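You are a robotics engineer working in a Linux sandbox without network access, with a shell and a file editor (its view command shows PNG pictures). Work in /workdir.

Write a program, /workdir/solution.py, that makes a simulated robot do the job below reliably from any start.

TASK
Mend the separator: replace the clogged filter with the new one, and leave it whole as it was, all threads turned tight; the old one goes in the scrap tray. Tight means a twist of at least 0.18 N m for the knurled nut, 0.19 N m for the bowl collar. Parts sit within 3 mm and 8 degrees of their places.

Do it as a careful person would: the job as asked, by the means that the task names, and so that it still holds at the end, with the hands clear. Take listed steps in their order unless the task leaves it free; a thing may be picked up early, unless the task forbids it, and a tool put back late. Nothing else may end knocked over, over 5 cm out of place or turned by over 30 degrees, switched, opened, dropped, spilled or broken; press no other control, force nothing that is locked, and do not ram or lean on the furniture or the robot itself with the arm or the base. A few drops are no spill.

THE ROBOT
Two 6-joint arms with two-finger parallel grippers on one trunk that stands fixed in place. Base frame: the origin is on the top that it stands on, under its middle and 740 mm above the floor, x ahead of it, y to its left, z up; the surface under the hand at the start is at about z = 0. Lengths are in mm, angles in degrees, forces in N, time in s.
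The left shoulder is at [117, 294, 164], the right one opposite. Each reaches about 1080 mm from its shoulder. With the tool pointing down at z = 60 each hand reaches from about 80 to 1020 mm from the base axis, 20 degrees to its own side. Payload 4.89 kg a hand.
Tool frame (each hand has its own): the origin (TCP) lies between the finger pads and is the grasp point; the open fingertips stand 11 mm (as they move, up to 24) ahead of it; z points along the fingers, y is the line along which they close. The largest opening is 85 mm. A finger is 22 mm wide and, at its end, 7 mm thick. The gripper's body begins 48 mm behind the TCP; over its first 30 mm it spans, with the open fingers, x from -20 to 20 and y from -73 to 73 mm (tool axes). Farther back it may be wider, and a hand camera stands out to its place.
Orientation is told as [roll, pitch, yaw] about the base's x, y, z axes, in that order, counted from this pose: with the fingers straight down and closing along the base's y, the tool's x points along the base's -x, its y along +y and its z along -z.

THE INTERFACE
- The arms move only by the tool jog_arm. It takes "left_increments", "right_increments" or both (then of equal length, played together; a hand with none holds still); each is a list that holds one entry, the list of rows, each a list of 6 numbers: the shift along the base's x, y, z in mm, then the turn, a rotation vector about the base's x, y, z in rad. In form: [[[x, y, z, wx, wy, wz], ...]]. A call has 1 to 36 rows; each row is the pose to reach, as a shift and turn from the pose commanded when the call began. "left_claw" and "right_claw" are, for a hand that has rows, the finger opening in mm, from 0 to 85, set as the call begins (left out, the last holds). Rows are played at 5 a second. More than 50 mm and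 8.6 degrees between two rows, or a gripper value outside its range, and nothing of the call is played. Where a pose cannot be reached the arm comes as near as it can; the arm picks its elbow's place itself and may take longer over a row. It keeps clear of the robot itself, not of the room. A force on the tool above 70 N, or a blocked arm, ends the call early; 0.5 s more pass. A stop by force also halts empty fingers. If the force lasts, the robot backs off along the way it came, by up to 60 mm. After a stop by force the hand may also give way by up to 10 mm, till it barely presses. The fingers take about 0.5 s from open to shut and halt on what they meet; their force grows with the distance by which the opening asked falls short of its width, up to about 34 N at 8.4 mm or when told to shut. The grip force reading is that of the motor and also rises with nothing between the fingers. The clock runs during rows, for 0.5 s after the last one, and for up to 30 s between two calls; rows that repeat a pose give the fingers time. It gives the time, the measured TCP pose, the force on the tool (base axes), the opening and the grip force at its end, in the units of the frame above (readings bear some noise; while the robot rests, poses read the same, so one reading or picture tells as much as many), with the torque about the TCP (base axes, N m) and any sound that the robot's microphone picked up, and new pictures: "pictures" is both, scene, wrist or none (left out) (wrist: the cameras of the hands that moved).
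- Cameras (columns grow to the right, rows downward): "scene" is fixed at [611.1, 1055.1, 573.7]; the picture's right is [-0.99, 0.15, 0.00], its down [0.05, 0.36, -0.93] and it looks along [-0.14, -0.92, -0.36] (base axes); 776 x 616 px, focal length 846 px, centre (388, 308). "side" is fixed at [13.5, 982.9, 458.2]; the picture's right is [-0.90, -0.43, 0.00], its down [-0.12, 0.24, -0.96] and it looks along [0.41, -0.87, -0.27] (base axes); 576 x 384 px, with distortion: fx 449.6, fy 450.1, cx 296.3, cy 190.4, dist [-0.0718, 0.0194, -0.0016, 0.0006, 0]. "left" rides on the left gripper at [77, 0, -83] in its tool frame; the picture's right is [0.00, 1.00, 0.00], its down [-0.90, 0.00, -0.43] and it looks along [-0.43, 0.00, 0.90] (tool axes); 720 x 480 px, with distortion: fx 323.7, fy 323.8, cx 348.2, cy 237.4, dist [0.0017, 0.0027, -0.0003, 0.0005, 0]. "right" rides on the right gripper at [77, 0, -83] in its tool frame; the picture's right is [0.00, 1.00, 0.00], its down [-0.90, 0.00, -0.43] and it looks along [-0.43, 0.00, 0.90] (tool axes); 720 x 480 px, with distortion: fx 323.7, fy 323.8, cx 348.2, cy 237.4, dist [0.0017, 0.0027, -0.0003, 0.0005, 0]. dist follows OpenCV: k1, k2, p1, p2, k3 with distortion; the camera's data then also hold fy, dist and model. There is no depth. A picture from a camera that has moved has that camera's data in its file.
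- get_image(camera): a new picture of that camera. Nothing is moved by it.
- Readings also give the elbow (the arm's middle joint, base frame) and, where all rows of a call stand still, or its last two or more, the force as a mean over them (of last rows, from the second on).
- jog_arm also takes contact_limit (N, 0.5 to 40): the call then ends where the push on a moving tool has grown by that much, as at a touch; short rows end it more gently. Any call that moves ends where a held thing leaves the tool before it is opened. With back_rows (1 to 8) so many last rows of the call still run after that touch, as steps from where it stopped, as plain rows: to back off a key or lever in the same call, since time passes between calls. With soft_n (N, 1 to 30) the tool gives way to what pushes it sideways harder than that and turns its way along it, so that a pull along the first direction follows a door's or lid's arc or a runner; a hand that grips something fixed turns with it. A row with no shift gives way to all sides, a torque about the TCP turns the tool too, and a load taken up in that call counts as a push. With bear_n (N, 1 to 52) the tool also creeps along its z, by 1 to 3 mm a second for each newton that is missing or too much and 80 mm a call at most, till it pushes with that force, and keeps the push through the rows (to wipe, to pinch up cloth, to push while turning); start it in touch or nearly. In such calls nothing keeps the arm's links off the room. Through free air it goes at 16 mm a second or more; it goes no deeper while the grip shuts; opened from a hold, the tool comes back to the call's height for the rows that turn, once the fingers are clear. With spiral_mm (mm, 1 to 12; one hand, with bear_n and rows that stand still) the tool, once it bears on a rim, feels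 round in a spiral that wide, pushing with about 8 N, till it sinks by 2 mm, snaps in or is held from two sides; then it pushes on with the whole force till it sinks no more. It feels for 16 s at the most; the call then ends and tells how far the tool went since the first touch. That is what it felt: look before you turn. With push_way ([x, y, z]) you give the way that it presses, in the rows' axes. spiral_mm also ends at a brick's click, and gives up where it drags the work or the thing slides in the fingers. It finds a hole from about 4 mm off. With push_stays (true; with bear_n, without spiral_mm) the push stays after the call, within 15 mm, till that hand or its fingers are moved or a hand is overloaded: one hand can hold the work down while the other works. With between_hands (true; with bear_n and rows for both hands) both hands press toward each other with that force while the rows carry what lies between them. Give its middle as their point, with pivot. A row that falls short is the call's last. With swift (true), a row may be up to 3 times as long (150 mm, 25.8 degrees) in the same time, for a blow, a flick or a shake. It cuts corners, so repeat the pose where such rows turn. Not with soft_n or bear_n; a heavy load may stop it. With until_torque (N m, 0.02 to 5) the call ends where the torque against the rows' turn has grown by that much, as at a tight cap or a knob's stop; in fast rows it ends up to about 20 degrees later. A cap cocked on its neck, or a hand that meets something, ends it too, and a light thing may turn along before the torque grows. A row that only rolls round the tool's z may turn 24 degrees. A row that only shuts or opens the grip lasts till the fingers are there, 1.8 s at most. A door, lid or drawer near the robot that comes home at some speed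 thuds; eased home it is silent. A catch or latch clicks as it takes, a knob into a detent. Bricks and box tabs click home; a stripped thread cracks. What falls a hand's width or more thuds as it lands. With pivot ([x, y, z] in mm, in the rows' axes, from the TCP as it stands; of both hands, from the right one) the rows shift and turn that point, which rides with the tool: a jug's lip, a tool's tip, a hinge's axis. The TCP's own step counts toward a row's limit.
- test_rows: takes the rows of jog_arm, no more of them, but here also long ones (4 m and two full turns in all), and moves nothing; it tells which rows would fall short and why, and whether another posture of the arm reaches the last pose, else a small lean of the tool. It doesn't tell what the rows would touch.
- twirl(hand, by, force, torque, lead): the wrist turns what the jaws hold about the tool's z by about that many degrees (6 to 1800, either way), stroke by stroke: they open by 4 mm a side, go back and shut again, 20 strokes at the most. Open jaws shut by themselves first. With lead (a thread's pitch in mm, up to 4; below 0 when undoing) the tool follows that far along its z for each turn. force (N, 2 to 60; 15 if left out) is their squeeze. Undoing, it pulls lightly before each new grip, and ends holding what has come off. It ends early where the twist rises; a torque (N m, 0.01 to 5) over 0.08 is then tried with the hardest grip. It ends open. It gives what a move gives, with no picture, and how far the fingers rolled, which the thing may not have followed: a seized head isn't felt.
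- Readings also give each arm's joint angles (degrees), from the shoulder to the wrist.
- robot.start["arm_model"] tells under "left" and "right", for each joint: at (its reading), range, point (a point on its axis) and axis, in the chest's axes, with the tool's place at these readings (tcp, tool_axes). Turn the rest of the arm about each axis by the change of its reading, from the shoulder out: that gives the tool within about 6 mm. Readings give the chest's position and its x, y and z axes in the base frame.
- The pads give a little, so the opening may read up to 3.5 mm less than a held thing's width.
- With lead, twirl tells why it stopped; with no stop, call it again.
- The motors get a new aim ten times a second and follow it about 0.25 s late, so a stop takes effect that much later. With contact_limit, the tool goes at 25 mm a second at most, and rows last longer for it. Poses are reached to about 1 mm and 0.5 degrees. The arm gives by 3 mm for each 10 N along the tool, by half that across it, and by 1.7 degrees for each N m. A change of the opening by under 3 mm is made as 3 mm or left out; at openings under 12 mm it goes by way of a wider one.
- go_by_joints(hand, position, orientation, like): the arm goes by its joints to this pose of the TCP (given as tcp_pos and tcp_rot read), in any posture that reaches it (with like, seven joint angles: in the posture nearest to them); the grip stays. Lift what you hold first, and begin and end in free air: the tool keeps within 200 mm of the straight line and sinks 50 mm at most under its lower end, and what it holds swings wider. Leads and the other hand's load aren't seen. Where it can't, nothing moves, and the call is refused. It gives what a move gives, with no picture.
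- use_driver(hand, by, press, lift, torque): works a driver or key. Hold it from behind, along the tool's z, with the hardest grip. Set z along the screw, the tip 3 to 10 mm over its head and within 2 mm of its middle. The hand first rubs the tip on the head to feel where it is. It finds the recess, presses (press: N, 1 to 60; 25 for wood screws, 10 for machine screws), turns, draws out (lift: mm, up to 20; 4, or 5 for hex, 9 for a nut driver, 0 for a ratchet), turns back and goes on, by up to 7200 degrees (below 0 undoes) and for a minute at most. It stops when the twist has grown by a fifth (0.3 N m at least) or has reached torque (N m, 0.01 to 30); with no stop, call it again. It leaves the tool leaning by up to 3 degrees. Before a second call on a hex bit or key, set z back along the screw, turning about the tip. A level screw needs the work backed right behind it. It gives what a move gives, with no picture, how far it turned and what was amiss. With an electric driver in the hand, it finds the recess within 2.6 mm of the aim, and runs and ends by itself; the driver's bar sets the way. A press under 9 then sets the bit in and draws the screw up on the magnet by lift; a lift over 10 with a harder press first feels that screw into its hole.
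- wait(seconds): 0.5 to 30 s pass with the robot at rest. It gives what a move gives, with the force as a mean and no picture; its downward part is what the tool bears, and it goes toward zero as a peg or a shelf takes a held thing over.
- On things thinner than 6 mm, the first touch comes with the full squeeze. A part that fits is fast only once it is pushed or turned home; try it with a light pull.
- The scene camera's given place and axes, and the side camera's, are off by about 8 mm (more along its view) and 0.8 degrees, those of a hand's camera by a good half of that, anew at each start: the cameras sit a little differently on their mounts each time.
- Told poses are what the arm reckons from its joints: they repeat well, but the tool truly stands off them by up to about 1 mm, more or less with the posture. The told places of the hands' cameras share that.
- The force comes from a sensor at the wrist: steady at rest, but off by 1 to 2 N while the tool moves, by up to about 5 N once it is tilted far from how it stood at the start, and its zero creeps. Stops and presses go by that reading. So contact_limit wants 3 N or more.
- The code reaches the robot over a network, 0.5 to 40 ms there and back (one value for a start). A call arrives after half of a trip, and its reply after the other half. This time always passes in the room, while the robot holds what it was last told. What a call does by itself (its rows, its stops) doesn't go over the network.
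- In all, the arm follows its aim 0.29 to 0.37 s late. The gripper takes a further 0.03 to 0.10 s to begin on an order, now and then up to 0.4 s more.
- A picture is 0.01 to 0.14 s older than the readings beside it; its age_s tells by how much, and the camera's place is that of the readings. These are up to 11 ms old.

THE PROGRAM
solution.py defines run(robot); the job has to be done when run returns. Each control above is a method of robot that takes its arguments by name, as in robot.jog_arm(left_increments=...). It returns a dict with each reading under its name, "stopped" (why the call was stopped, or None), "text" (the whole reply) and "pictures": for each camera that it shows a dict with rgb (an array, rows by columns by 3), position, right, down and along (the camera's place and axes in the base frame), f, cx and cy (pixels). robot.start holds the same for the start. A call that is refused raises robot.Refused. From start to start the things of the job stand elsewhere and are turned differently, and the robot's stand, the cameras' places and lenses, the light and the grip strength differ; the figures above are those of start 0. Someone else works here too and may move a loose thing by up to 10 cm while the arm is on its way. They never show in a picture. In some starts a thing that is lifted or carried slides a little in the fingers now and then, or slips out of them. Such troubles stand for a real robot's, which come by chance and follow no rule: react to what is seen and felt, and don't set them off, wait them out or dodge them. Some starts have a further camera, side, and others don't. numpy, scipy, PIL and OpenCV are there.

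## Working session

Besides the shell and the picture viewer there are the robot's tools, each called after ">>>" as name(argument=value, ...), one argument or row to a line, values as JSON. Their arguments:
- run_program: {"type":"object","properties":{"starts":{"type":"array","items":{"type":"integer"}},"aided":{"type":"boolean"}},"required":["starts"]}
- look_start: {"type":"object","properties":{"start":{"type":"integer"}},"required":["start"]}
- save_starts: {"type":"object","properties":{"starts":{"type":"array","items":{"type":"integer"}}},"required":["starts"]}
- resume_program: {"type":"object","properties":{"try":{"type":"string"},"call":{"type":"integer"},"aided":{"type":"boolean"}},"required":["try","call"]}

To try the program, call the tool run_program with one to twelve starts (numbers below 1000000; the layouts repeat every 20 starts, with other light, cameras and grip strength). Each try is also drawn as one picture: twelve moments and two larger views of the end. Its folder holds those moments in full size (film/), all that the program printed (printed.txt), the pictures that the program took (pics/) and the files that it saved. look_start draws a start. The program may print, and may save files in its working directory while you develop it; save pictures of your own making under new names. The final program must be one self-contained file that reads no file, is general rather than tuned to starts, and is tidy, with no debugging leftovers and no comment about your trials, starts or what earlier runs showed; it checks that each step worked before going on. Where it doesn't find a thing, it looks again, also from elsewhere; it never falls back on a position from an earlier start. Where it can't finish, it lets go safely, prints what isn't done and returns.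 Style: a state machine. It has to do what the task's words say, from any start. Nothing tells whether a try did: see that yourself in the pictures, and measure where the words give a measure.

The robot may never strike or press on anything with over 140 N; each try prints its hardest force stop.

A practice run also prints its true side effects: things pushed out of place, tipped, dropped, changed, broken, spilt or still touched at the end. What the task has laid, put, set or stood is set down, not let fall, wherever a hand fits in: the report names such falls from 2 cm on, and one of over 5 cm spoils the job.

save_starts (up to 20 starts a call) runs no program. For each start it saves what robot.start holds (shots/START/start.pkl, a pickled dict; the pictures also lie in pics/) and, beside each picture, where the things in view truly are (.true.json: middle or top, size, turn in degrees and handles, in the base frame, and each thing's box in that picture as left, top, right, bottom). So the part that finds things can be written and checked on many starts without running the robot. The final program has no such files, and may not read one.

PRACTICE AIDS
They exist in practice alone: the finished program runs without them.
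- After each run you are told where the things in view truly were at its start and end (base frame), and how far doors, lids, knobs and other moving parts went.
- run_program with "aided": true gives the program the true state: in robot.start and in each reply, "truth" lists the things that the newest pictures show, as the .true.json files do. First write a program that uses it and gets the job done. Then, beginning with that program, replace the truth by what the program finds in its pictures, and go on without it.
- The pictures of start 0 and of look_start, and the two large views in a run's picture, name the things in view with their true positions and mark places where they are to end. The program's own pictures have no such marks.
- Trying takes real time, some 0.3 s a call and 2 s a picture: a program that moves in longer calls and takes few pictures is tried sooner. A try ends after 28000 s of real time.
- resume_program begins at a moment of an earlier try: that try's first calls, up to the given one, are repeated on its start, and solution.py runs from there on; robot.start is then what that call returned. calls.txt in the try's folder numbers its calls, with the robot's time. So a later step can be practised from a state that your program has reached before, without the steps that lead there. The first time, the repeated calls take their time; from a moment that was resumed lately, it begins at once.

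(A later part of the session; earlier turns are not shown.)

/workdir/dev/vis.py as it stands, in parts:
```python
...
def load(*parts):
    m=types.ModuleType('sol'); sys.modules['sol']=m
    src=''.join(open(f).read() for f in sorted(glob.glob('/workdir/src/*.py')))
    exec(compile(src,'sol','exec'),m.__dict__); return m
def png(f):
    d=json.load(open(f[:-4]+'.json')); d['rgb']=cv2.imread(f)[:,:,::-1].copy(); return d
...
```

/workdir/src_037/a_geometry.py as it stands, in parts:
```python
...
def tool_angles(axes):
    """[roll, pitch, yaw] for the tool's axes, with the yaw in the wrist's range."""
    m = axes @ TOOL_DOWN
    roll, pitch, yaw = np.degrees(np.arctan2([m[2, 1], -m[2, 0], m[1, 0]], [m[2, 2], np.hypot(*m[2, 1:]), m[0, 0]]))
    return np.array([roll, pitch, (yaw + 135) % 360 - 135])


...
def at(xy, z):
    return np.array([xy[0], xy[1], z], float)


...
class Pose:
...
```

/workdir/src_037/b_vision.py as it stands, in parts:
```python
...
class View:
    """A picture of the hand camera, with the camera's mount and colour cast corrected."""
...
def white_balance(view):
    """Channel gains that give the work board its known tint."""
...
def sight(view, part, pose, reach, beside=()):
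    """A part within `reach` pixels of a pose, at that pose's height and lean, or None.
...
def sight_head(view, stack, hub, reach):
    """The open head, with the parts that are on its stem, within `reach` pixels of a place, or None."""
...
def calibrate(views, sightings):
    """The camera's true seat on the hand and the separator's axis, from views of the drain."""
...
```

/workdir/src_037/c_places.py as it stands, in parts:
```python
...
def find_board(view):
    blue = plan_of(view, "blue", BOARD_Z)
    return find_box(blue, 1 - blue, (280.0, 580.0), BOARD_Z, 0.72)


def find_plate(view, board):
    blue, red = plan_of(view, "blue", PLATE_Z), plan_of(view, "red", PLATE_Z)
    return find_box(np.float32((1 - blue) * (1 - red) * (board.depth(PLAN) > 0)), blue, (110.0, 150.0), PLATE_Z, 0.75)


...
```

```bash
cd /workdir && cat src/f_job.py; cat dev/t30.py
```

```text
# ------------------------------------------------------------------------------- job

class Job(Bench):
    """The state machine.  Each state does one step, checks it and names the next."""

    STEPS = ("park", "prepare",
             "undo_collar", "remove_bowl", "undo_nut", "remove_nut", "remove_baffle", "scrap_filter",
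             "fit_filter", "fit_baffle", "fit_nut", "tighten_nut", "fit_bowl", "tighten_collar", "inspect")
    PATIENCE = 7            # times that a state may be entered

    def __init__(self, robot):
        super().__init__(robot)
        self.idle_arm = Arm(robot, "left")
        self.undone = {COLLAR_THREAD: 0.0, NUT_THREAD: 0.0}     # degrees from tight
        self.step = self.STEPS[0]                               # where the job goes on after a mishap

    # Threads.

    def on_thread(self, thread, yaw, turned=0.0):
        return thread.pose(self.hub, yaw, self.undone[thread] + turned)

    def grasp_thread(self, thread, yaw):
        """Come in along the fingers to a threaded part."""
        if thread is NUT_THREAD:
            self.stack[NUT] = NUT.seat + thread.rise(self.undone[thread])
        self.centre_on_hub()
        pose = self.on_thread(thread, yaw)
        self.travel(backed(pose, 25), claw=thread.width + SLACK)
        if self.arm.feel(pose, 8.0, 5.0):
            raise Trouble(f"the hand cannot get at the {thread.name}")

    def leave_thread(self, thread):
        self.arm.open_fingers(thread.width + SLACK)
        self.arm.move(backed(self.arm.aim, 25), step=20.0)

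    def squeeze(self, thread):
        if not self.arm.shut_fingers(thread.width):
            raise Trouble(f"the fingers do not hold the {thread.name}")

    def yaws_to(self, thread, end):
        start = self.arm.aim[5]
        return np.linspace(start, end, int(np.ceil(abs(end - start) / thread.stride)) + 1)[1:]

    def stroke(self, thread, end, lead=0.0, **options):
        """Turn to a yaw, following the thread's pitch `lead` degrees ahead.  False if it was stopped."""
        start = self.arm.aim[5]
        poses = [self.on_thread(thread, yaw, yaw - start + lead) for yaw in self.yaws_to(thread, end)]
        finished = self.arm.play(poses, **options)
        self.undone[thread] += self.arm.aim[5] - start
        return finished

    def swing_back(self, thread, end):
        self.arm.open_fingers(thread.width + 12)
        self.arm.play([self.on_thread(thread, yaw) for yaw in self.yaws_to(thread, end)])

    def comes_free(self):
        """Pull lightly: a part that is off its thread follows without resisting."""
        pose = self.arm.aim
        for height in (2.0, 5.0):
            self.arm.play([raised(pose, height - 1)] + [raised(pose, height)] * 4)
            free = self.arm.load < STUCK
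            if not free:
                break
        self.arm.play([raised(pose, height / 2), pose])
        return free

    def unscrew(self, thread):
        """Undo a threaded part; it ends free and in the fingers."""
        low, high = thread.sweep
        self.grasp_thread(thread, low)
        limit = self.undone[thread] + 2 * thread.travel
        while self.undone[thread] < limit:
            self.swing_back(thread, low)
            self.squeeze(thread)
            self.stroke(thread, high)
            if self.undone[thread] >= thread.travel and self.comes_free():
                self.undone[thread] = thread.travel
                return
        raise Trouble(f"the {thread.name} does not come undone")

    def idle_twist(self, thread):
        """What the torque sensor reads along a stroke with the fingers open, as (yaws, N m)."""
        low, high = thread.sweep
        yaws = np.arange(low, high + 1, 12.0) if thread.tilt else [low]
        readings = []
        for yaw in yaws:
            self.arm.move(self.on_thread(thread, yaw))
            readings.append(self.arm.twist_at(self.arm.aim, self.hub))
        return yaws, readings

    def screw_down(self, thread):
        """Run a threaded part down and tighten it.  Gives the twist that it has taken, N m."""
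        low, high = thread.sweep
        self.grasp_thread(thread, low)
        idle = self.idle_twist(thread)
        peak, strained, calm = 0.0, 0.0, np.inf
        while self.undone[thread] > -thread.travel:
            self.swing_back(thread, high)
            self.squeeze(thread)
            twist = 0.0
            while self.arm.aim[5] > low + 1 and twist < thread.goal:
                yaw = self.arm.aim[5]
                brisk = self.undone[thread] - 110 if thread.hard_seat else np.inf
                if calm > 40 and brisk > 10:
                    if not self.stroke(thread, max(low, yaw - brisk), -120.0, until_torque=thread.watch):
                        calm = 0.0
                    continue
                step = np.interp(self.undone[thread], (5, 30), (2.0, 8.0)) if thread.hard_seat else 4.0
                step = min(2.0 if thread.hard_seat and twist > thread.goal / 2 else step, yaw - low)
                self.undone[thread] -= step
                loaded = self.arm.twist_at(self.on_thread(thread, yaw - step), self.hub)
                twist = loaded - np.interp(yaw - step, *idle)
                calm = calm + step if twist < thread.goal / 4 else 0.0
                strained, peak = (strained + step, max(peak, twist)) if calm < 20 else (0.0, 0.0)
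                if not thread.hard_seat and strained > 70 and peak > thread.needed * max(1.1, 1.75 - strained / 400):
                    return peak                     # the pads slip on it
            if twist >= thread.goal:
                self.arm.open_fingers(thread.width + 12)
                twist = loaded - self.arm.twist_at(self.arm.aim, self.hub)
                if twist > (thread.needed + thread.goal) / 2:
                    return twist
        raise Trouble(f"the {thread.name} does not get tight")

    # The steps.

    def park(self):
        """Swing the left arm outward about its base, stopping short of the fixed cameras."""
        arm, start = self.idle_arm, self.idle_arm.robot.start
        base, swing = np.array(start["arm_model"]["left"]["point"][0][:2]), 105.0
        for name in {"scene", "side"} & set(start["pictures"]):
            x, y, z = start["pictures"][name]["position"] - at(base, 0.0)
            if y > 0 and z < 800 and np.hypot(x, y) < 700:
                berth = 14 + np.degrees(np.arcsin(min(1.0, 130 / np.hypot(x, y))))
                swing = min(swing, max(5.0, np.degrees(np.arctan2(y, x)) - berth))
        arm.move(at_least(arm.aim, 400),
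                 *(upright(base + 520 * heading(way), 400.0, 2 * way / 3) for way in np.linspace(5.0, swing, 4)))
        return "prepare"

    def prepare(self):
        """Find everything and calibrate the camera."""
        view = self.survey()
        if not self.calibrate():
            raise Trouble("the camera cannot be calibrated on the separator")
        view.remount(self.mount)
        self.board, self.tray = find_board(view) or self.board, find_tray(view) or self.tray
        self.locate(NEW)
        return "undo_collar"

    def undo_collar(self):
        self.unscrew(COLLAR_THREAD)
        self.leave_thread(COLLAR_THREAD)
        return "remove_bowl"

    def remove_bowl(self):
        if not self.fetch(BOWL):
            return "undo_collar"
        self.set_aside()
        return "undo_nut"

    def undo_nut(self):
        self.unscrew(NUT_THREAD)
        self.stack[NUT] = put_height(NUT)
        self.close_on(NUT, Pose(at(self.hub, put_height(NUT)), UP), NUT.width)
        return "remove_nut"

    def remove_nut(self):
        if not self.fetch(NUT):
            return "undo_nut"
        self.set_aside()
        return "remove_baffle"

    def remove_baffle(self):
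        if not self.fetch(BAFFLE):
            raise Trouble("the baffle disc is stuck")
        self.set_aside()
        return "scrap_filter"

    def find_tray_again(self):
        tray = find_tray(self.look_over(self.tray.centre + (50, 0), max(200.0, self.safe_height())))
        if tray:
            self.tray = tray
        else:
            self.survey()

    def is_scrapped(self):
        return OLD in self.loose and self.tray.depth(self.loose[OLD].base(OLD)) > 12

    def scrap_filter(self):
        if not self.fetch(OLD):
            raise Trouble("the clogged filter is stuck")
        self.find_tray_again()
        point = at(self.tray.centre, TRAY_FLOOR_Z)
        yaw = self.room_at(point, 0.5)
        if yaw is None or not self.lower(point, yaw):
            raise Trouble("the clogged filter cannot be set in the tray")
        if not self.is_scrapped():
            return "scrap_filter"
        return "inspect" if BOWL in self.stack else "fit_filter"

    def fit_part(self, part):
        """Put a part on the stem.  True if it is then seen in its place."""
        if part not in self.stack:
            self.fetch(part)
            if abs(lean_of(self.grip)) > 8:
                self.set_aside()
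                return False
            self.put_on()
        return self.is_seated(part, put_height(part))

    def fit_filter(self):
        return "fit_baffle" if self.fit_part(NEW) else "fit_filter"

    def fit_baffle(self):
        return "fit_nut" if self.fit_part(BAFFLE) else "fit_baffle"

    def fit_nut(self):
        self.undone[NUT_THREAD] = NUT_THREAD.travel
        return "tighten_nut" if self.fit_part(NUT) else "fit_nut"

    def tighten(self, thread, part):
        """Screw a thread home and see that `part` is then on its seat; if not, undo it again."""
        twist = self.screw_down(thread)
        self.leave_thread(thread)
        pose = self.on_stem(part)
        if pose and abs(pose.foot[2] - part.seat) < 2.5 and self.undone[thread] < thread.travel / 4:
            self.stack[part] = part.seat
            print(f"The {thread.name} is tight at {twist:.2f} N m.")
            return True
        self.unscrew(thread)
        self.leave_thread(thread)
        return False

    def tighten_nut(self):
        return "fit_bowl" if self.tighten(NUT_THREAD, NUT) else "fit_nut"

    def fit_bowl(self):
        self.undone[COLLAR_THREAD] = COLLAR_THREAD.travel
        return "tighten_collar" if self.fit_part(BOWL) else "fit_bowl"

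    def tighten_collar(self):
        return "inspect" if self.tighten(COLLAR_THREAD, BOWL) else "fit_bowl"

    def inspect(self):
        """See that the old filter is still in the tray, and clear the hand."""
        self.find_tray_again()
        self.locate(OLD)
        if not self.is_scrapped():
            return "scrap_filter"
        self.travel(upright(self.hub, 320))
        print("The separator is mended and the clogged filter is in the scrap tray.")
        return "done"

    # Mishaps.

    def find_dropped(self):
        """A part has slipped from the fingers: see whether it has come down on the stem."""
        part = self.lost = self.held
        self.held = self.grip = None
        self.stack.pop(part, None)
        self.arm.open_fingers(part.width + SLACK)
        self.rise()
        self.arm.robot.wait(seconds=2.0)
        self.is_seated(part, put_height(part))
        return self.step

    def back_off(self):
        """Free the hand, so that the step can begin again."""
        if self.held and self.held not in self.stack:
            self.set_aside()
        self.withdraw()
        return self.step

    def withdraw(self):
        """Let go and draw back, as far as the arm can."""
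        self.let_go()
        with suppress(Trouble):
            self.arm.move(backed(self.arm.aim, 70), step=20.0)

    def rest_load(self):
        """Lower what the hand holds on to whatever is below it, and let go."""
        if self.held:
            self.arm.feel(raised(self.arm.aim, -self.held_pose().base(self.held)[2] - 5), 4.0, 3.0)
        self.withdraw()

    def give_up(self):
        for way_out in (self.back_off, self.rest_load):
            try:
                way_out()
                break
            except (Trouble, Dropped, self.arm.robot.Refused) as trouble:
                print(f"While letting go: {trouble}")
                self.arm.holding = False
        print("Not done:", ", ".join(self.STEPS[self.STEPS.index(self.step):]).replace("_", " "))
        return "done"

    def run(self):
        state, visits = self.step, Counter()
        while state != "done":
            visits[state] += 1
            self.step = state if state in self.STEPS else self.step
            try:
                state = getattr(self, state if visits[state] <= self.PATIENCE else "give_up")()
            except Dropped as slip:
                print(f"In {state}: {slip}")
                state = "find_dropped"
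            except (Trouble, self.arm.robot.Refused) as trouble:
                print(f"In {state}: {trouble}")
                state = "back_off"


def run(robot):
    Job(robot).run()
from vis import *
from multiprocessing import Pool
S=load(); np.set_printoptions(precision=1,suppress=True,linewidth=200)
def truehub(n):
    for f in glob.glob(f'/workdir/shots/{n%20}/pics/*.true.json'):
        j=json.load(open(f)); j=j if isinstance(j,list) else j.get('things',j)
        for t in j:
            if t['name']=='separator bowl': return np.array(t['centre'][:2])
def one(run):
    fs=sorted(glob.glob(f'{run}/pics/*_right.png'),key=lambda f:int(f.split('/')[-1].split('_')[0]))[1:10]
    P=[png(f) for f in fs]; n=next(i for i in range(5,9) if P[i]['right'][1]>.9)
    g=S.white_balance(S.View(P[0])); v=S.View(P[0],None,g); hub=S.find_plate(v,S.find_board(v)).centre
    views=[S.View(p,None,g) for p in P[1:n+1]]
    see=lambda v,r: S.sight(v,S.BOWL,S.Pose(S.at(hub,62.5),S.UP),r,[(S.NUT,S.Pose(S.at(hub,113),S.UP))])
    hub=see(views[0],32).foot[:2]; out=f"{run.split('/')[-1]} n{len(views)}"; T=truehub(int(run.split('start')[-1])); R=[]
    for r in (32,10,10):
        seen=[(v,d) for v in views if (d:=see(v,r))]
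        m,hub,miss=S.calibrate(*zip(*seen))
        for v in views: v.remount(m)
        out+=f" | {len(seen)} e{np.linalg.norm(hub-T):.1f} m{np.sort(miss)[-2:]} s{np.mean([d.support for v,d in seen]):.2f} z{m[2]:.1f}"; R.append((np.linalg.norm(hub-T),miss.max(),len(seen)<len(views)))
    return out,R
if __name__=='__main__':
    res=Pool(8).map(one,[r for b in sys.argv[1:] for r in sorted(glob.glob(f'/workdir/runs/{b}_start*'))])
    R=np.array([r for o,r in res]); print('mean',R.mean(0).round(2).tolist(),'max',R.max(0).round(2).tolist())
    for o,r in res:
        if np.max(r)>.7: print(o)
```

```bash
cd /workdir && cat src/b_vision.py
```

```text
# ---------------------------------------------------------------------------- vision

BOARD_TINT = np.array([0.60, 0.785, 1.0])
# Hue from, hue to, and the saturations between which a pixel comes to count.
COLOURS = {
    "blue": (185.0, 240.0, 0.12, 0.20),
    "red": (-25.0, 13.0, 0.41, 0.49),
    "orange": (10.0, 32.0, 0.36, 0.58),
    "bronze": (27.0, 50.0, 0.45, 0.65),
    "brass": (28.0, 65.0, 0.24, 0.32),
    "green": (63.0, 172.0, 0.14, 0.24),
    "brown": (5.0, 45.0, 0.08, 0.20),
}


def ramp(x, width):
    return np.clip(0.5 + x / width, 0.0, 1.0)


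class View:
    """A picture of the hand camera, with the camera's mount and colour cast corrected."""

    def __init__(self, picture, mount=None, gains=(1.0, 1.0, 1.0)):
        self.picture = picture
        left, _, right = np.linalg.svd(np.array([picture[k] for k in ("right", "down", "along")]).T)
        self.told_axes = left @ right
        self.matrix = np.array([[picture["f"], 0, picture["cx"]],
                                [0, picture.get("fy", picture["f"]), picture["cy"]], [0, 0, 1]], float)
        self.dist = np.array(picture.get("dist", np.zeros(5)), float)
        self.remount(np.zeros(6) if mount is None else mount)
        rgb = picture["rgb"].astype(np.float32) * (np.float32(gains) / 255)
        self.rgb = np.clip(cv2.GaussianBlur(rgb, (0, 0), 0.7), 0, 1)
        self.hsv = cv2.cvtColor(self.rgb, cv2.COLOR_RGB2HSV)
        self.lab = cv2.cvtColor(self.rgb, cv2.COLOR_RGB2Lab) * np.float32([0.7, 1.0, 1.0])
        self.maps = {}

    def remount(self, mount):
        self.eye = np.asarray(self.picture["position"], float) + self.told_axes @ mount[:3]
        self.axes = self.told_axes @ turn(mount[3:])

    def project(self, points):
        q = (np.asarray(points, float) - self.eye) @ self.axes
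        depth = np.maximum(q[..., 2], 1.0)
        x, y = np.clip(q[..., 0] / depth, -3, 3), np.clip(q[..., 1] / depth, -3, 3)
        k1, k2, p1, p2, k3 = self.dist
        r2 = x * x + y * y
        radial = 1 + r2 * (k1 + r2 * (k2 + r2 * k3))
        u = x * radial + 2 * p1 * x * y + p2 * (r2 + 2 * x * x)
        v = y * radial + 2 * p2 * x * y + p1 * (r2 + 2 * y * y)
        return np.stack([u, v], -1) * np.diag(self.matrix)[:2] + self.matrix[:2, 2]

    def rays(self, pixels):
        flat = cv2.undistortPoints(np.reshape(pixels, (-1, 1, 2)).astype(float), self.matrix, self.dist)
        return np.c_[flat[:, 0], np.ones(len(flat))] @ self.axes.T

    def on_level(self, pixels, z):
        rays = self.rays(pixels)
        return self.eye + rays * ((z - self.eye[2]) / np.minimum(rays[:, 2:], -1e-3))

    def sees(self, pixels, margin=3):
        rows, cols = self.rgb.shape[:2]
        u, v = pixels[..., 0], pixels[..., 1]
        return (u > margin) & (u < cols - 1 - margin) & (v > margin) & (v < rows - 1 - margin)

    @staticmethod
    def sample(image, pixels):
        return cv2.remap(image, pixels.astype(np.float32), None, cv2.INTER_LINEAR)

    def colour(self, name):
        """How well each pixel has the named colour, 0 to 1."""
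        if name not in self.maps:
            hue, sat, val = cv2.split(self.hsv)
            if name == "soot":
                score = ramp(0.40 - val, 0.12) * (0.4 + 0.6 * self.colour("brown"))
                score = score * (1 - self.colour("blue")) * (1 - self.colour("red")) * ramp(0.6 - sat, 0.15)
            elif name == "silver":
                score = ramp(0.17 - sat, 0.1) * ramp(val - 0.33, 0.1)
            else:
                low, high, pale, full = COLOURS[name]
                glare = ramp(val - 0.95, 0.06) * (low > 0)      # where red is clipped, warm colours go pale yellow
                high = high + 18 * glare
                off = np.abs((hue - (low + high) / 2 + 180) % 360 - 180)
                score = ramp((high - low) / 2 - off, 4.0) * ramp(sat + 0.06 * glare - (pale + full) / 2, full - pale)
                score = score * ramp(val - 0.07, 0.04)
                if name == "brass":
                    score = np.maximum(score, ramp(val - 0.92, 0.04) * ramp(sat - 0.1, 0.06) * (off < 25))
            self.maps[name] = score.astype(np.float32)
        return self.maps[name]


def white_balance(view):
    """Channel gains that give the work board its known tint."""
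    board = view.rgb[view.colour("blue") > 0.9]
    if len(board) < 3000:
        return np.ones(3)
    lit = board[board[:, 2] >= np.median(board[:, 2])]
    gains = BOARD_TINT / np.median(lit / lit[:, 2:], axis=0)
    green = np.clip(gains[1] / np.sqrt(gains[0] * gains[2]), 0.92, 1.08)
    warm = np.clip(np.sqrt(gains[0] / gains[2]), 0.94, 1.06) ** 0.5
    return np.array([warm, green, 1 / warm])


def outline(part, pose, eye):
    """Points and tangents on the edges of a part that can be seen from `eye`."""
    axis, sight = pose.axis, eye - pose.foot
    level = sight @ axis
    reach = np.linalg.norm(sight - level * axis)
    near = unit(sight - level * axis) if reach > 1e-6 else across(axis)[0]
    side = np.cross(axis, near)
    points, tangents = [], []

    def arc(radius, height, half):
        count = max(3, int(half / np.pi * (14 + 2.2 * radius)))
        angle = ((np.arange(count) + 0.5) / count * 2 - 1)[:, None] * half
        points.append(pose.point(height) + radius * (np.cos(angle) * near + np.sin(angle) * side))
        tangents.append(np.cos(angle) * side - np.sin(angle) * near)

    for radius, low, high in part.tiers:
        half = np.arccos(min(1.0, radius / max(reach, 1e-6)))
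        for height, facing in ((high, level > high), (low, level < low)):
            if facing:
                arc(radius, height, np.pi)
                if 0 < part.hole < radius and abs(level - height) > 0.4 * reach:
                    arc(part.hole, height, np.pi)
            elif half > 0.3:
                arc(radius, height, half)
        if half > 0.3:
            heights = np.linspace(low, high, int((high - low) / 2.5) + 3)[1:-1, None]
            for sign in (1, -1):
                points.append(pose.point(heights) + radius * (np.cos(half) * near + sign * np.sin(half) * side))
                tangents.append(np.tile(axis, (len(heights), 1)))
    points, tangents = np.vstack(points), np.vstack(tangents)
    if len(part.tiers) > 1:
        way = points[:, None] + unit(eye - points)[:, None] * np.geomspace(0.5, 80, 40)[:, None] - pose.foot
        height = way @ axis
        radial = np.linalg.norm(way - height[..., None] * axis, axis=-1)
        hidden = np.any([(radial < r - 0.1) & (height > a) & (height < b) for r, a, b in part.tiers], (0, 2))
        points, tangents = points[~hidden], tangents[~hidden]
    return points, tangents


def find_edges(view, points, tangents, reach):
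    """For each model point the strongest colour edge across it, within `reach` pixels."""
    pixels = view.project(points)
    along = unit(view.project(points + 0.2 * tangents) - pixels)
    normals = np.c_[-along[:, 1], along[:, 0]]
    steps = np.arange(-reach - 1.0, reach + 1.01, 0.5)
    line = pixels[:, None] + steps[None, :, None] * normals[:, None]
    profile = sum(view.sample(view.lab, line + k * along[:, None]) for k in (-0.8, 0.0, 0.8)) / 3
    slope = np.linalg.norm(profile[:, 2:] - profile[:, :-2], axis=-1)
    steps = steps[1:-1]
    peak = (slope[:, 1:-1] >= slope[:, :-2]) & (slope[:, 1:-1] >= slope[:, 2:])
    merit = peak * slope[:, 1:-1] * np.exp(-0.5 * (steps[1:-1] / (0.8 * reach)) ** 2)
    best, rows = merit.argmax(1) + 1, np.arange(len(points))
    before, top, after = (slope[rows, best + k] for k in (-1, 0, 1))
    shift = steps[best] + 0.25 * (before - after) / np.minimum(before - 2 * top + after, -1e-6)
    weight = np.clip((top - 1.0) / 4.0, 0, 1) * (merit.max(1) > 0) * view.sees(pixels, reach + 2)
    return pixels + np.clip(shift, -reach, reach)[:, None] * normals, normals, weight


def adjust(state, sigmas, place, part, views, reaches):
    """Robust least squares of `state` on edges.  `place(state)` gives the part's pose and may
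    remount the views; `sigmas` are the spreads of the prior about the first state."""
    first, state = np.array(state, float), np.array(state, float)
    sigmas = np.array(sigmas, float)
    for reach in reaches:
        pose = place(state)
        frame = np.array([*across(pose.axis), pose.axis])
        matches = []
        for view in views:
            points, tangents = outline(part, pose, view.eye)
            matches.append((points - pose.foot, *find_edges(view, points, tangents, reach)))

        def misses(s):
            moved = place(s)
            spin = turn(np.cross(frame[2], moved.axis))
            return np.concatenate([((v.project(moved.foot + m[0] @ spin.T) - m[1]) * m[2]).sum(1)
                                   for v, m in zip(views, matches)])

        strength = np.concatenate([m[3] for m in matches])
        miss = misses(state)
        nudges = np.diag(np.minimum(sigmas, 1.0) * 1e-2)
        slopes = np.array([(misses(state + n) - miss) / n.sum() for n in nudges]).T
        step = np.zeros(len(state))
        for scale in (0.6 * reach, 0.35 * reach, 0.25 * reach, 0.25 * reach):
            weight = strength / (1 + ((miss + slopes @ step) / scale) ** 2)
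            step = np.linalg.solve(slopes.T @ (slopes * weight[:, None]) + np.diag(sigmas ** -2),
                                   -slopes.T @ (miss * weight) - (state - first) * sigmas ** -2)
        state = state + step
    borne = np.minimum(2 * strength, 1) * (np.abs(misses(state)) < 1.2)
    shares = [float(b.mean()) for b in np.split(borne, np.cumsum([len(m[0]) for m in matches])[:-1])]
    return state, shares


def fit(views, part, pose, shifts, tilts=(), reaches=(7, 5, 3, 2, 2)):
    """Refine a pose.  `shifts` and `tilts` list what may change, as (direction, spread)."""
    ways = np.array([way for way, _ in (*shifts, *tilts)], float)
    n = len(shifts)

    def place(state):
        axis = turn(np.radians(state[n:] @ ways[n:])) @ pose.axis
        return Pose(pose.point(part.middle) + state[:n] @ ways[:n] - part.middle * axis, axis)

    sigmas = [spread for _, spread in (*shifts, *tilts)]
    state, shares = adjust(np.zeros(len(ways)), sigmas, place, part, views, reaches)
    result = place(state)
    result.support = min(shares)
    return result


LEVEL = (((1, 0, 0), 5.0), ((0, 1, 0), 5.0))
ANY_WAY = (*LEVEL, ((0, 0, 1), 5.0))
NEARBY = np.array([(0, 0), (0, 4), (0, -4), (4, 0), (-4, 0)])     # pixels: where else a fit is begun


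def silhouette(view, part, pose):
    """Pixels inside the picture of a part, and pixels just round it."""
    first, second = across(pose.axis)
    angle = np.linspace(0, 2 * np.pi, 24, endpoint=False)[:, None]
    ring = np.cos(angle) * first + np.sin(angle) * second
    hulls = [view.project(np.vstack([pose.point(low) + r * ring, pose.point(high) + r * ring]))
             for r, low, high in part.tiers]
    corner = np.floor(np.vstack(hulls).min(0)) - 8
    size = np.minimum(np.ceil(np.vstack(hulls).max(0) - corner).astype(int) + 8, 600)
    body = np.zeros(size[::-1], np.uint8)
    for hull in hulls:
        cv2.fillConvexPoly(body, cv2.convexHull(np.int32(np.round((hull - corner) * 8))), 1, shift=3)
    rim = cv2.dilate(body, cv2.getStructuringElement(cv2.MORPH_ELLIPSE, (9, 9))) - body
    return (np.argwhere(body)[:, ::-1] + corner).astype(int), (np.argwhere(rim)[:, ::-1] + corner).astype(int)


def match(view, members, reach):
    """The shift in pixels, up to `reach`, at which (part, pose) pairs fit their colours best."""
    total = 0
    for part, pose in members:
        inside, rim = silhouette(view, part, pose)
        low, high = rim.min(0), rim.max(0) + 1
        kernel = np.zeros((high - low)[::-1], np.float32)
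        kernel[tuple((inside - low).T[::-1])] = 1 / len(inside)
        kernel[tuple((rim - low).T[::-1])] = -0.7 / len(rim)
        cols, rows = np.meshgrid(*(np.arange(a - reach, b + reach) for a, b in zip(low, high)))
        window = view.sample(view.colour(part.colour), np.dstack([cols, rows]))
        total = total + cv2.matchTemplate(window, kernel, cv2.TM_CCORR) / len(members)
    _, score, _, where = cv2.minMaxLoc(total)
    return np.array(where, float) - reach, score


def slide(view, pose, height, shift):
    """The pose moved level so that its point at `height` moves by `shift` in the picture."""
    point = pose.point(height)
    return Pose(pose.foot + view.on_level(view.project(point) + shift, point[2])[0] - point, pose.axis)


def sight(view, part, pose, reach, beside=()):
    """A part within `reach` pixels of a pose, at that pose's height and lean, or None.
    `beside` lists (part, pose) pairs that stand with it."""
    pose = slide(view, pose, part.middle, match(view, [(part, pose), *beside], reach)[0])
    if beside:
        pose = slide(view, pose, part.middle, match(view, [(part, pose)], 6)[0])
    tries = [fit([view], part, slide(view, pose, part.middle, start), LEVEL, reaches=(3, 2, 2)) for start in NEARBY]
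    best = max(tries, key=lambda p: p.support + 0.5 * likeness(view, part, p))
    return best if best.support > 0.45 and likeness(view, part, best) > 0.3 else None


def sight_head(view, stack, hub, reach):
    """The open head, with the parts that are on its stem, within `reach` pixels of a place, or None."""
    pose = Pose(at(hub, 0.0), UP)
    marks = [(part, Pose(at(hub, z), UP)) for part, z in stack.items()] or [(STEM, pose)]
    shift, alike = match(view, marks, reach)
    tiers = [(r, z + low, z + high) for part, z in stack.items() for r, low, high in part.tiers]
    head = Part("head", STEM.colour, (*HEAD_TIERS, *STEM.tiers, *tiers))
    tries = [fit([view], head, slide(view, pose, STEM.middle, shift + 2 * start), LEVEL) for start in NEARBY]
    best = max(tries, key=lambda p: p.support)
    return best if best.support > 0.45 and alike > 0.25 else None


def likeness(view, part, pose):
    return match(view, [(part, pose)], 0)[1]


MOUNT_SPREAD = np.array([4.0, 4.0, 4.0, 0.008, 0.008, 0.008])


def calibrate(views, sightings):
    """The camera's true seat on the hand and the separator's axis, from views of the drain."""
    pixels = [v.project(s.point(BOWL.middle)) for v, s in zip(views, sightings)]
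    sigmas = np.r_[50.0, 50.0, MOUNT_SPREAD]

    def place(state):
        for view in views:
            view.remount(state[2:])
        return Pose(at(state, BOWL.seat), UP)

    def misses(state):
        point = place(state).point(BOWL.middle)
        return np.concatenate([v.project(point) - p for v, p in zip(views, pixels)])

    first = np.r_[np.mean([s.foot[:2] for s in sightings], axis=0), np.zeros(6)]
    state = first.copy()
    for scale in (10.0, 3.0, 1.5, 1.0, 1.0):
        miss = misses(state)
        slopes = np.array([(misses(state + n) - miss) / n.sum() for n in np.diag(sigmas * 1e-3)]).T
        weight = 1 / (1 + (miss / scale) ** 2) / 0.3 ** 2
        state = state + np.linalg.solve(slopes.T @ (slopes * weight[:, None]) + np.diag(sigmas ** -2),
                                        -slopes.T @ (miss * weight) - (state - first) * sigmas ** -2)
    return state[2:], state[:2], np.linalg.norm(misses(state).reshape(-1, 2), axis=1)
```

```bash
cd /workdir && cat dev/vis.py dev/ed.py dev/debug.py dev/times.py; ls runs/038_start8000 runs/038_start8000/pics | head -100; cat runs/038_start8000/printed.txt; cat runs/038_start215391/printed.txt
```

```text
import sys,pickle,glob,types,json
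import numpy as np,cv2
def load(*parts):
    m=types.ModuleType('sol'); sys.modules['sol']=m
    src=''.join(open(f).read() for f in sorted(glob.glob('/workdir/src/*.py')))
    exec(compile(src,'sol','exec'),m.__dict__); return m
def png(f):
    d=json.load(open(f[:-4]+'.json')); d['rgb']=cv2.imread(f)[:,:,::-1].copy(); return d
def draw(S,view,items,half=50,size=240,centre=None):
    part,pose=items[0]
    c=view.project(pose.point(part.middle)) if centre is None else np.array(centre,float)
    k=size/(2*half)
    M=np.float32([[k,0,size/2-k*c[0]],[0,k,size/2-k*c[1]]])
    im=cv2.warpAffine(view.picture['rgb'],M,(size,size),flags=cv2.INTER_CUBIC)
    for part,pose in items:
        for p in view.project(S.outline(part,pose,view.eye)[0]):
            q=(p-c)*k+size/2; cv2.circle(im,(int(q[0]*8),int(q[1]*8)),8,(255,0,255),-1,cv2.LINE_AA,3)
    return im
def sheet(ims,cols,out='/workdir/v.png'):
    ims=list(ims)
    while len(ims)%cols: ims.append(ims[0]*0)
    cv2.imwrite(out,np.vstack([np.hstack(ims[i:i+cols]) for i in range(0,len(ims),cols)])[:,:,::-1])
def runview(S,run,n):
    import re
    log=open(f'/workdir/runs/{run}/log.txt').read()
    m=re.findall(r'mount (\[.*?\]) gains (\[.*?\])',log)[-1]
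    p=png(sorted(glob.glob(f'/workdir/runs/{run}/pics/*_right.png'),key=lambda f:int(f.split('/')[-1].split('_')[0]))[n])
    v=S.View(p,np.array(eval(m[0])),eval(m[1]))
    # told tool pose from the camera's told pose
    C=np.array([[0,-0.9028,-0.4301],[1,0,0],[0,-0.4301,0.9028]])
    v.tool_axes=v.told_axes@C.T
    v.tcp=np.array(p['position'])-v.tool_axes@np.array([77,0,-83.])
    return v
def sub(path, old, new):
    s=open(path).read(); assert s.count(old)==1,(path,old[:60],s.count(old)); open(path,'w').write(s.replace(old,new))
def between(path, a, b, new):
    s=open(path).read(); assert s.count(a)==1,(a,s.count(a)); i=s.index(a); j=s.index(b,i) if b else len(s); open(path,'w').write(s[:i]+new+s[j:])
A,B,C,D,E_,F=['/workdir/src/'+n for n in ('a_geometry.py','b_vision.py','c_places.py','d_arm.py','e_bench.py','f_job.py')]


# ---- practice logging
import functools, time as _time, zlib
np.set_printoptions(precision=1, suppress=True, linewidth=200)
_N = [0, 0]; _LOG = open('log.txt', 'w'); _TRUTH = {}
def _log(*a):
    print(f'{_N[0]}/{_N[1]}', *a, file=_LOG, flush=True)
def _fmt(v):
    if isinstance(v, Pose): return f"P({v.foot} t{v.tilt:.1f} ax{np.round(v.axis[:2]*57.3,1)} s{v.support:.2f} c{v.collar:.0f})"
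    if isinstance(v, (Part, Thread)): return v.name
    if isinstance(v, Reach): return f"G({v.tool} c{v.cost:.0f})"
    if isinstance(v, View): return 'view'
    if isinstance(v, (tuple, list)): return '(' + ' '.join(map(_fmt, v)) + ')'
    if isinstance(v, float): return f"{v:.2f}"
    return str(v)
class _Spy:
    def __init__(s, r): s._r = r; s.start = r.start; s.Refused = r.Refused; s.seen = {}
    def __getattr__(s, n):
        def f(**k):
            o = getattr(s._r, n)(**k); _N[0] += 1
            if n == 'test_rows': return o
            _N[1] += 'right' in (o.get('pictures') or {})
            h = 'left' if 'left_increments' in k else 'right'
            heard = [l for l in o['text'].split('\n') if 'heard' in l]
            st = o.get('stopped') or ''
            if st or heard: _log('   !', o.get('clock'), 'touch' if 'force on the tool changed' in st else st.replace('(right hand): ', '')[:90], *heard, o.get(h + '_tcp_pos'), o.get(h + '_ft_force'), o.get(h + '_grip_width'))
            if o.get('pictures') and o.get('truth'):
                for t in o['truth']:
                    if 'centre' not in t: continue
                    _TRUTH[t['name']] = t
                    now = (t['centre'], t['tilt']); old = s.seen.get(t['name'])
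                    if old is None or np.abs(np.subtract(now[0], old[0])).max() > 1.5 or abs(now[1] - old[1]) > 1.5:
                        if old is not None or t['name'] in ('new filter', 'separator head', 'scrap tray'): _log('   T', t['name'], now, 'yaw', t['yaw'], 'tcp', o.get(h + '_tcp_pos'))
                        s.seen[t['name']] = now
            return o
        return f
def _wrap(cls, name, after=None):
    g = getattr(cls, name)
    @functools.wraps(g)
    def f(self, *a, **k):
        if name in _STATES: _log('==', name, self.arm.reply['clock'])
        try: r = g(self, *a, **k)
        except Trouble as e:
            if name in _STATES: _log('   TROUBLE', e)
            raise
        if name not in _STATES: _log('  ', name, _fmt(a), '->', _fmt(r), after(self) if after else '')
        return r
    setattr(cls, name, f)
_STATES = Job.STEPS + ('find_dropped', 'back_off', 'give_up')
_TW = []
_twist_at = Arm.twist_at
def _tw_at(self, pose, hub):
    r = _twist_at(self, pose, hub); _TW.append(f"{pose[5]:.0f}:{r:.2f}"); return r
Arm.twist_at = _tw_at
_load = Arm.load.fget
def _ld(self):
    r = _load(self); _LD.append(round(float(r), 1)); return r
_LD = []; Arm.load = property(_ld)
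def _pop(l, n=14):
    r = f"n{len(l)} " + ' '.join(map(str, l[-n:])); l.clear(); return r
#HOOKS
for _n in _STATES: _wrap(Job, _n)
for _n, _a in dict(calibrate=lambda s: f"{s.hub} mount {s.mount.round(5).tolist()} gains {s.gains.round(3).tolist()}", centre_on_hub=lambda s: s.hub, examine=None,
                   close_in=lambda s: f"w{s.arm.opening} {_fmt(s.grip)}", check_grip=lambda s: s.grip.foot, lower=None, sink=lambda s: f"{s.held_pose().foot[2]:.1f}", take_off=lambda s: _pop(_LD),
                   comes_free=lambda s: _pop(_LD), idle_twist=lambda s: _pop(_TW, 0)[:4], screw_down=lambda s: _fmt(list(s.undone.values())) + _pop(_TW), on_stem=None).items():
    _wrap(Job, _n, _a)
_bare = is_bare
def is_bare(view, board, xy, radius):
    r = _bare(view, board, xy, radius)
    if not r: _log('   not bare', xy)
    return r
_run = run
def run(robot):
    _run(_Spy(robot))
import sys
L=[l.split() for l in open(f'/workdir/runs/{sys.argv[1]}/calls.txt')]; t=[float(l[1]) for l in L]
print(' '.join((f"[{i+1}]" if i%10==0 else '')+('t' if L[i][3]=='test_rows' else f"{t[i]-t[i-1]:.1f}") for i in range(int(sys.argv[2]),int(sys.argv[3]))))
runs/038_start8000:
calls.txt
film
film.png
pics
printed.txt
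solution.py

runs/038_start8000/pics:
000_left.json
000_left.png
000_right.json
000_right.png
000_scene.json
000_scene.png
000_side.json
000_side.png
004_right.json
004_right.png
008_right.json
008_right.png
011_right.json
011_right.png
015_right.json
015_right.png
019_right.json
019_right.png
024_right.json
024_right.png
027_right.json
027_right.png
031_right.json
031_right.png
035_right.json
035_right.png
038_right.json
038_right.png
042_right.json
042_right.png
046_right.json
046_right.png
049_right.json
049_right.png
113_right.json
113_right.png
123_right.json
123_right.png
125_right.json
125_right.png
131_right.json
131_right.png
133_right.json
133_right.png
136_right.json
136_right.png
192_right.json
192_right.png
194_right.json
194_right.png
200_right.json
200_right.png
202_right.json
202_right.png
212_right.json
212_right.png
214_right.json
214_right.png
219_right.json
219_right.png
221_right.json
221_right.png
230_right.json
230_right.png
233_right.json
233_right.png
238_right.json
238_right.png
242_right.json
242_right.png
245_right.json
245_right.png
248_right.json
248_right.png
254_right.json
254_right.png
263_right.json
263_right.png
266_right.json
266_right.png
269_right.json
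269_right.png
272_right.json
272_right.png
275_right.json
275_right.png
281_right.json
281_right.png
289_right.json
289_right.png
298_right.json
In fit_baffle: the baffle disc does not go on
The knurled nut is tight at 0.34 N m.
The bowl collar is tight at 0.43 N m.
The separator is mended and the clogged filter is in the scrap tray.
In prepare: the camera cannot be calibrated on the separator
In prepare: the camera cannot be calibrated on the separator
In prepare: the camera cannot be calibrated on the separator
The knurled nut is tight at 0.36 N m.
The bowl collar is tight at 0.44 N m.
The separator is mended and the clogged filter is in the scrap tray.
```

```bash
cd /workdir/dev && cat > t31.py <<'E'
from vis import *
S=load(); np.set_printoptions(precision=1,suppress=True,linewidth=200)
run='/workdir/runs/038_start8000'
fs=sorted(glob.glob(f'{run}/pics/*_right.png'),key=lambda f:int(f.split('/')[-1].split('_')[0]))
P=[png(f) for f in fs[1:10]]; n=next(i for i in range(5,9) if P[i]['right'][1]>.9)
g=S.white_balance(S.View(P[0])); v=S.View(P[0],None,g); hub=S.find_plate(v,S.find_board(v)).centre
views=[S.View(p,None,g) for p in P[1:n+1]]
see=lambda v,r: S.sight(v,S.BOWL,S.Pose(S.at(hub,62.5),S.UP),r,[(S.NUT,S.Pose(S.at(hub,113),S.UP))])
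hub=see(views[0],32).foot[:2]
m,hub,miss=S.calibrate(*zip(*[(v,d) for v in views if (d:=see(v,32))])); print(m,hub,miss)
C=np.array([[0,-0.9028,-0.4301],[1,0,0],[0,-0.4301,0.9028]])
for i in range(30,62):
    p=png(fs[i]); v=S.View(p,m,g); ax=v.told_axes@C.T; tcp=np.array(p['position'])-ax@np.array([77,0,-83.])
    h=S.sight_head(v,{S.NEW:76.0},hub,14)
    print(i,fs[i].split('/')[-1],tcp,S.tool_angles(ax),h and (h.foot[:2],round(h.support,2)))
E
python3 t31.py; sed -n 255,330p /workdir/runs/038_start8000/calls.txt | cut -c1-150
```

```text
[-2.2  1.1  4.8  0.   0.   0. ] [290.  144.7] [0.1 0.1 0.1 0.2 0.2 0.6]
30 238_right.png [252.  -43.9  85.5] [ 0.1  0.1 -0.4] None
31 242_right.png [166.2  42.1 161.4] [-0.4 -0.1  0.1] None
32 245_right.png [166.2  41.4 161.3] [-0.1  0.2 90. ] None
33 248_right.png [166.1  42.2  81.8] [-0.1 -0.1  0.1] None
34 254_right.png [306.7 143.5 173.8] [0.4 0.1 0.1] None
35 263_right.png [288.8 142.7 164.2] [ 0.2  0.3 89.9] (array([288.8, 143.3]), 0.64)
36 266_right.png [288.6 143.7 164.4] [ 0.  -0.4  0.2] (array([288.9, 143.1]), 0.81)
37 269_right.png [391.4  80.2 161.9] [-0.2  0.1  0.2] None
38 272_right.png [391.7  79.5 161.4] [ 0.2  0.2 89.9] (array([287.9, 143.9]), 0.46)
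255 500.4 s jog_arm
256 501.7 s jog_arm
257 502.7 s jog_arm
258 504.0 s jog_arm
259 505.1 s jog_arm
260 506.1 s jog_arm
261 507.1 s jog_arm
262 508.4 s jog_arm
263 509.7 s jog_arm
264 510.9 s jog_arm
265 511.9 s jog_arm
266 514.8 s jog_arm
267 515.8 s jog_arm
268 517.1 s jog_arm
269 518.1 s jog_arm
270 519.3 s jog_arm
271 520.6 s jog_arm
272 521.8 s jog_arm
273 522.9 s jog_arm
274 524.2 s jog_arm
275 525.3 s jog_arm
276 526.3 s jog_arm
277 527.4 s jog_arm
278 528.6 s jog_arm
279 529.9 s jog_arm
280 531.1 s jog_arm
281 532.1 s jog_arm
282 535.0 s jog_arm
283 536.2 s jog_arm
284 537.4 s jog_arm
285 537.4 s test_rows
286 537.4 s test_rows
287 539.8 s jog_arm
288 541.0 s jog_arm
289 544.1 s jog_arm
290 545.3 s jog_arm
291 547.4 s jog_arm
292 549.2 s jog_arm
293 550.6 s jog_arm
294 551.8 s jog_arm
295 553.0 s jog_arm
296 554.5 s jog_arm
297 556.1 s jog_arm
298 556.1 s test_rows
299 557.1 s jog_arm
300 558.4 s jog_arm
301 558.4 s test_rows
302 562.0 s jog_arm
303 563.2 s jog_arm
304 565.0 s test_rows
305 569.0 s jog_arm
306 570.2 s jog_arm
307 572.7 s jog_arm
308 574.1 s jog_arm
309 575.3 s jog_arm
310 578.5 s jog_arm
311 579.8 s jog_arm
312 581.1 s jog_arm
313 582.3 s jog_arm
314 583.3 s jog_arm
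315 587.0 s jog_arm
316 588.4 s jog_arm
317 589.6 s jog_arm
318 592.8 s jog_arm
319 594.0 s jog_arm
320 597.3 s jog_arm
321 598.5 s jog_arm
322 598.6 s test_rows
323 600.0 s jog_arm
324 601.2 s jog_arm
325 601.2 s test_rows
326 604.8 s jog_arm
327 606.0 s jog_arm
328 607.9 s test_rows
329 611.1 s jog_arm
330 612.3 s jog_armTraceback (most recent call last):
  File "/workdir/dev/t31.py", line 14, in <module>
    h=S.sight_head(v,{S.NEW:76.0},hub,14)
  File "sol", line 409, in sight_head
  File "sol", line 377, in match
    return umr_minimum(a, axis, None, out, keepdims, initial, where)
ValueError: zero-size array to reduction operation minimum which has no identity
```

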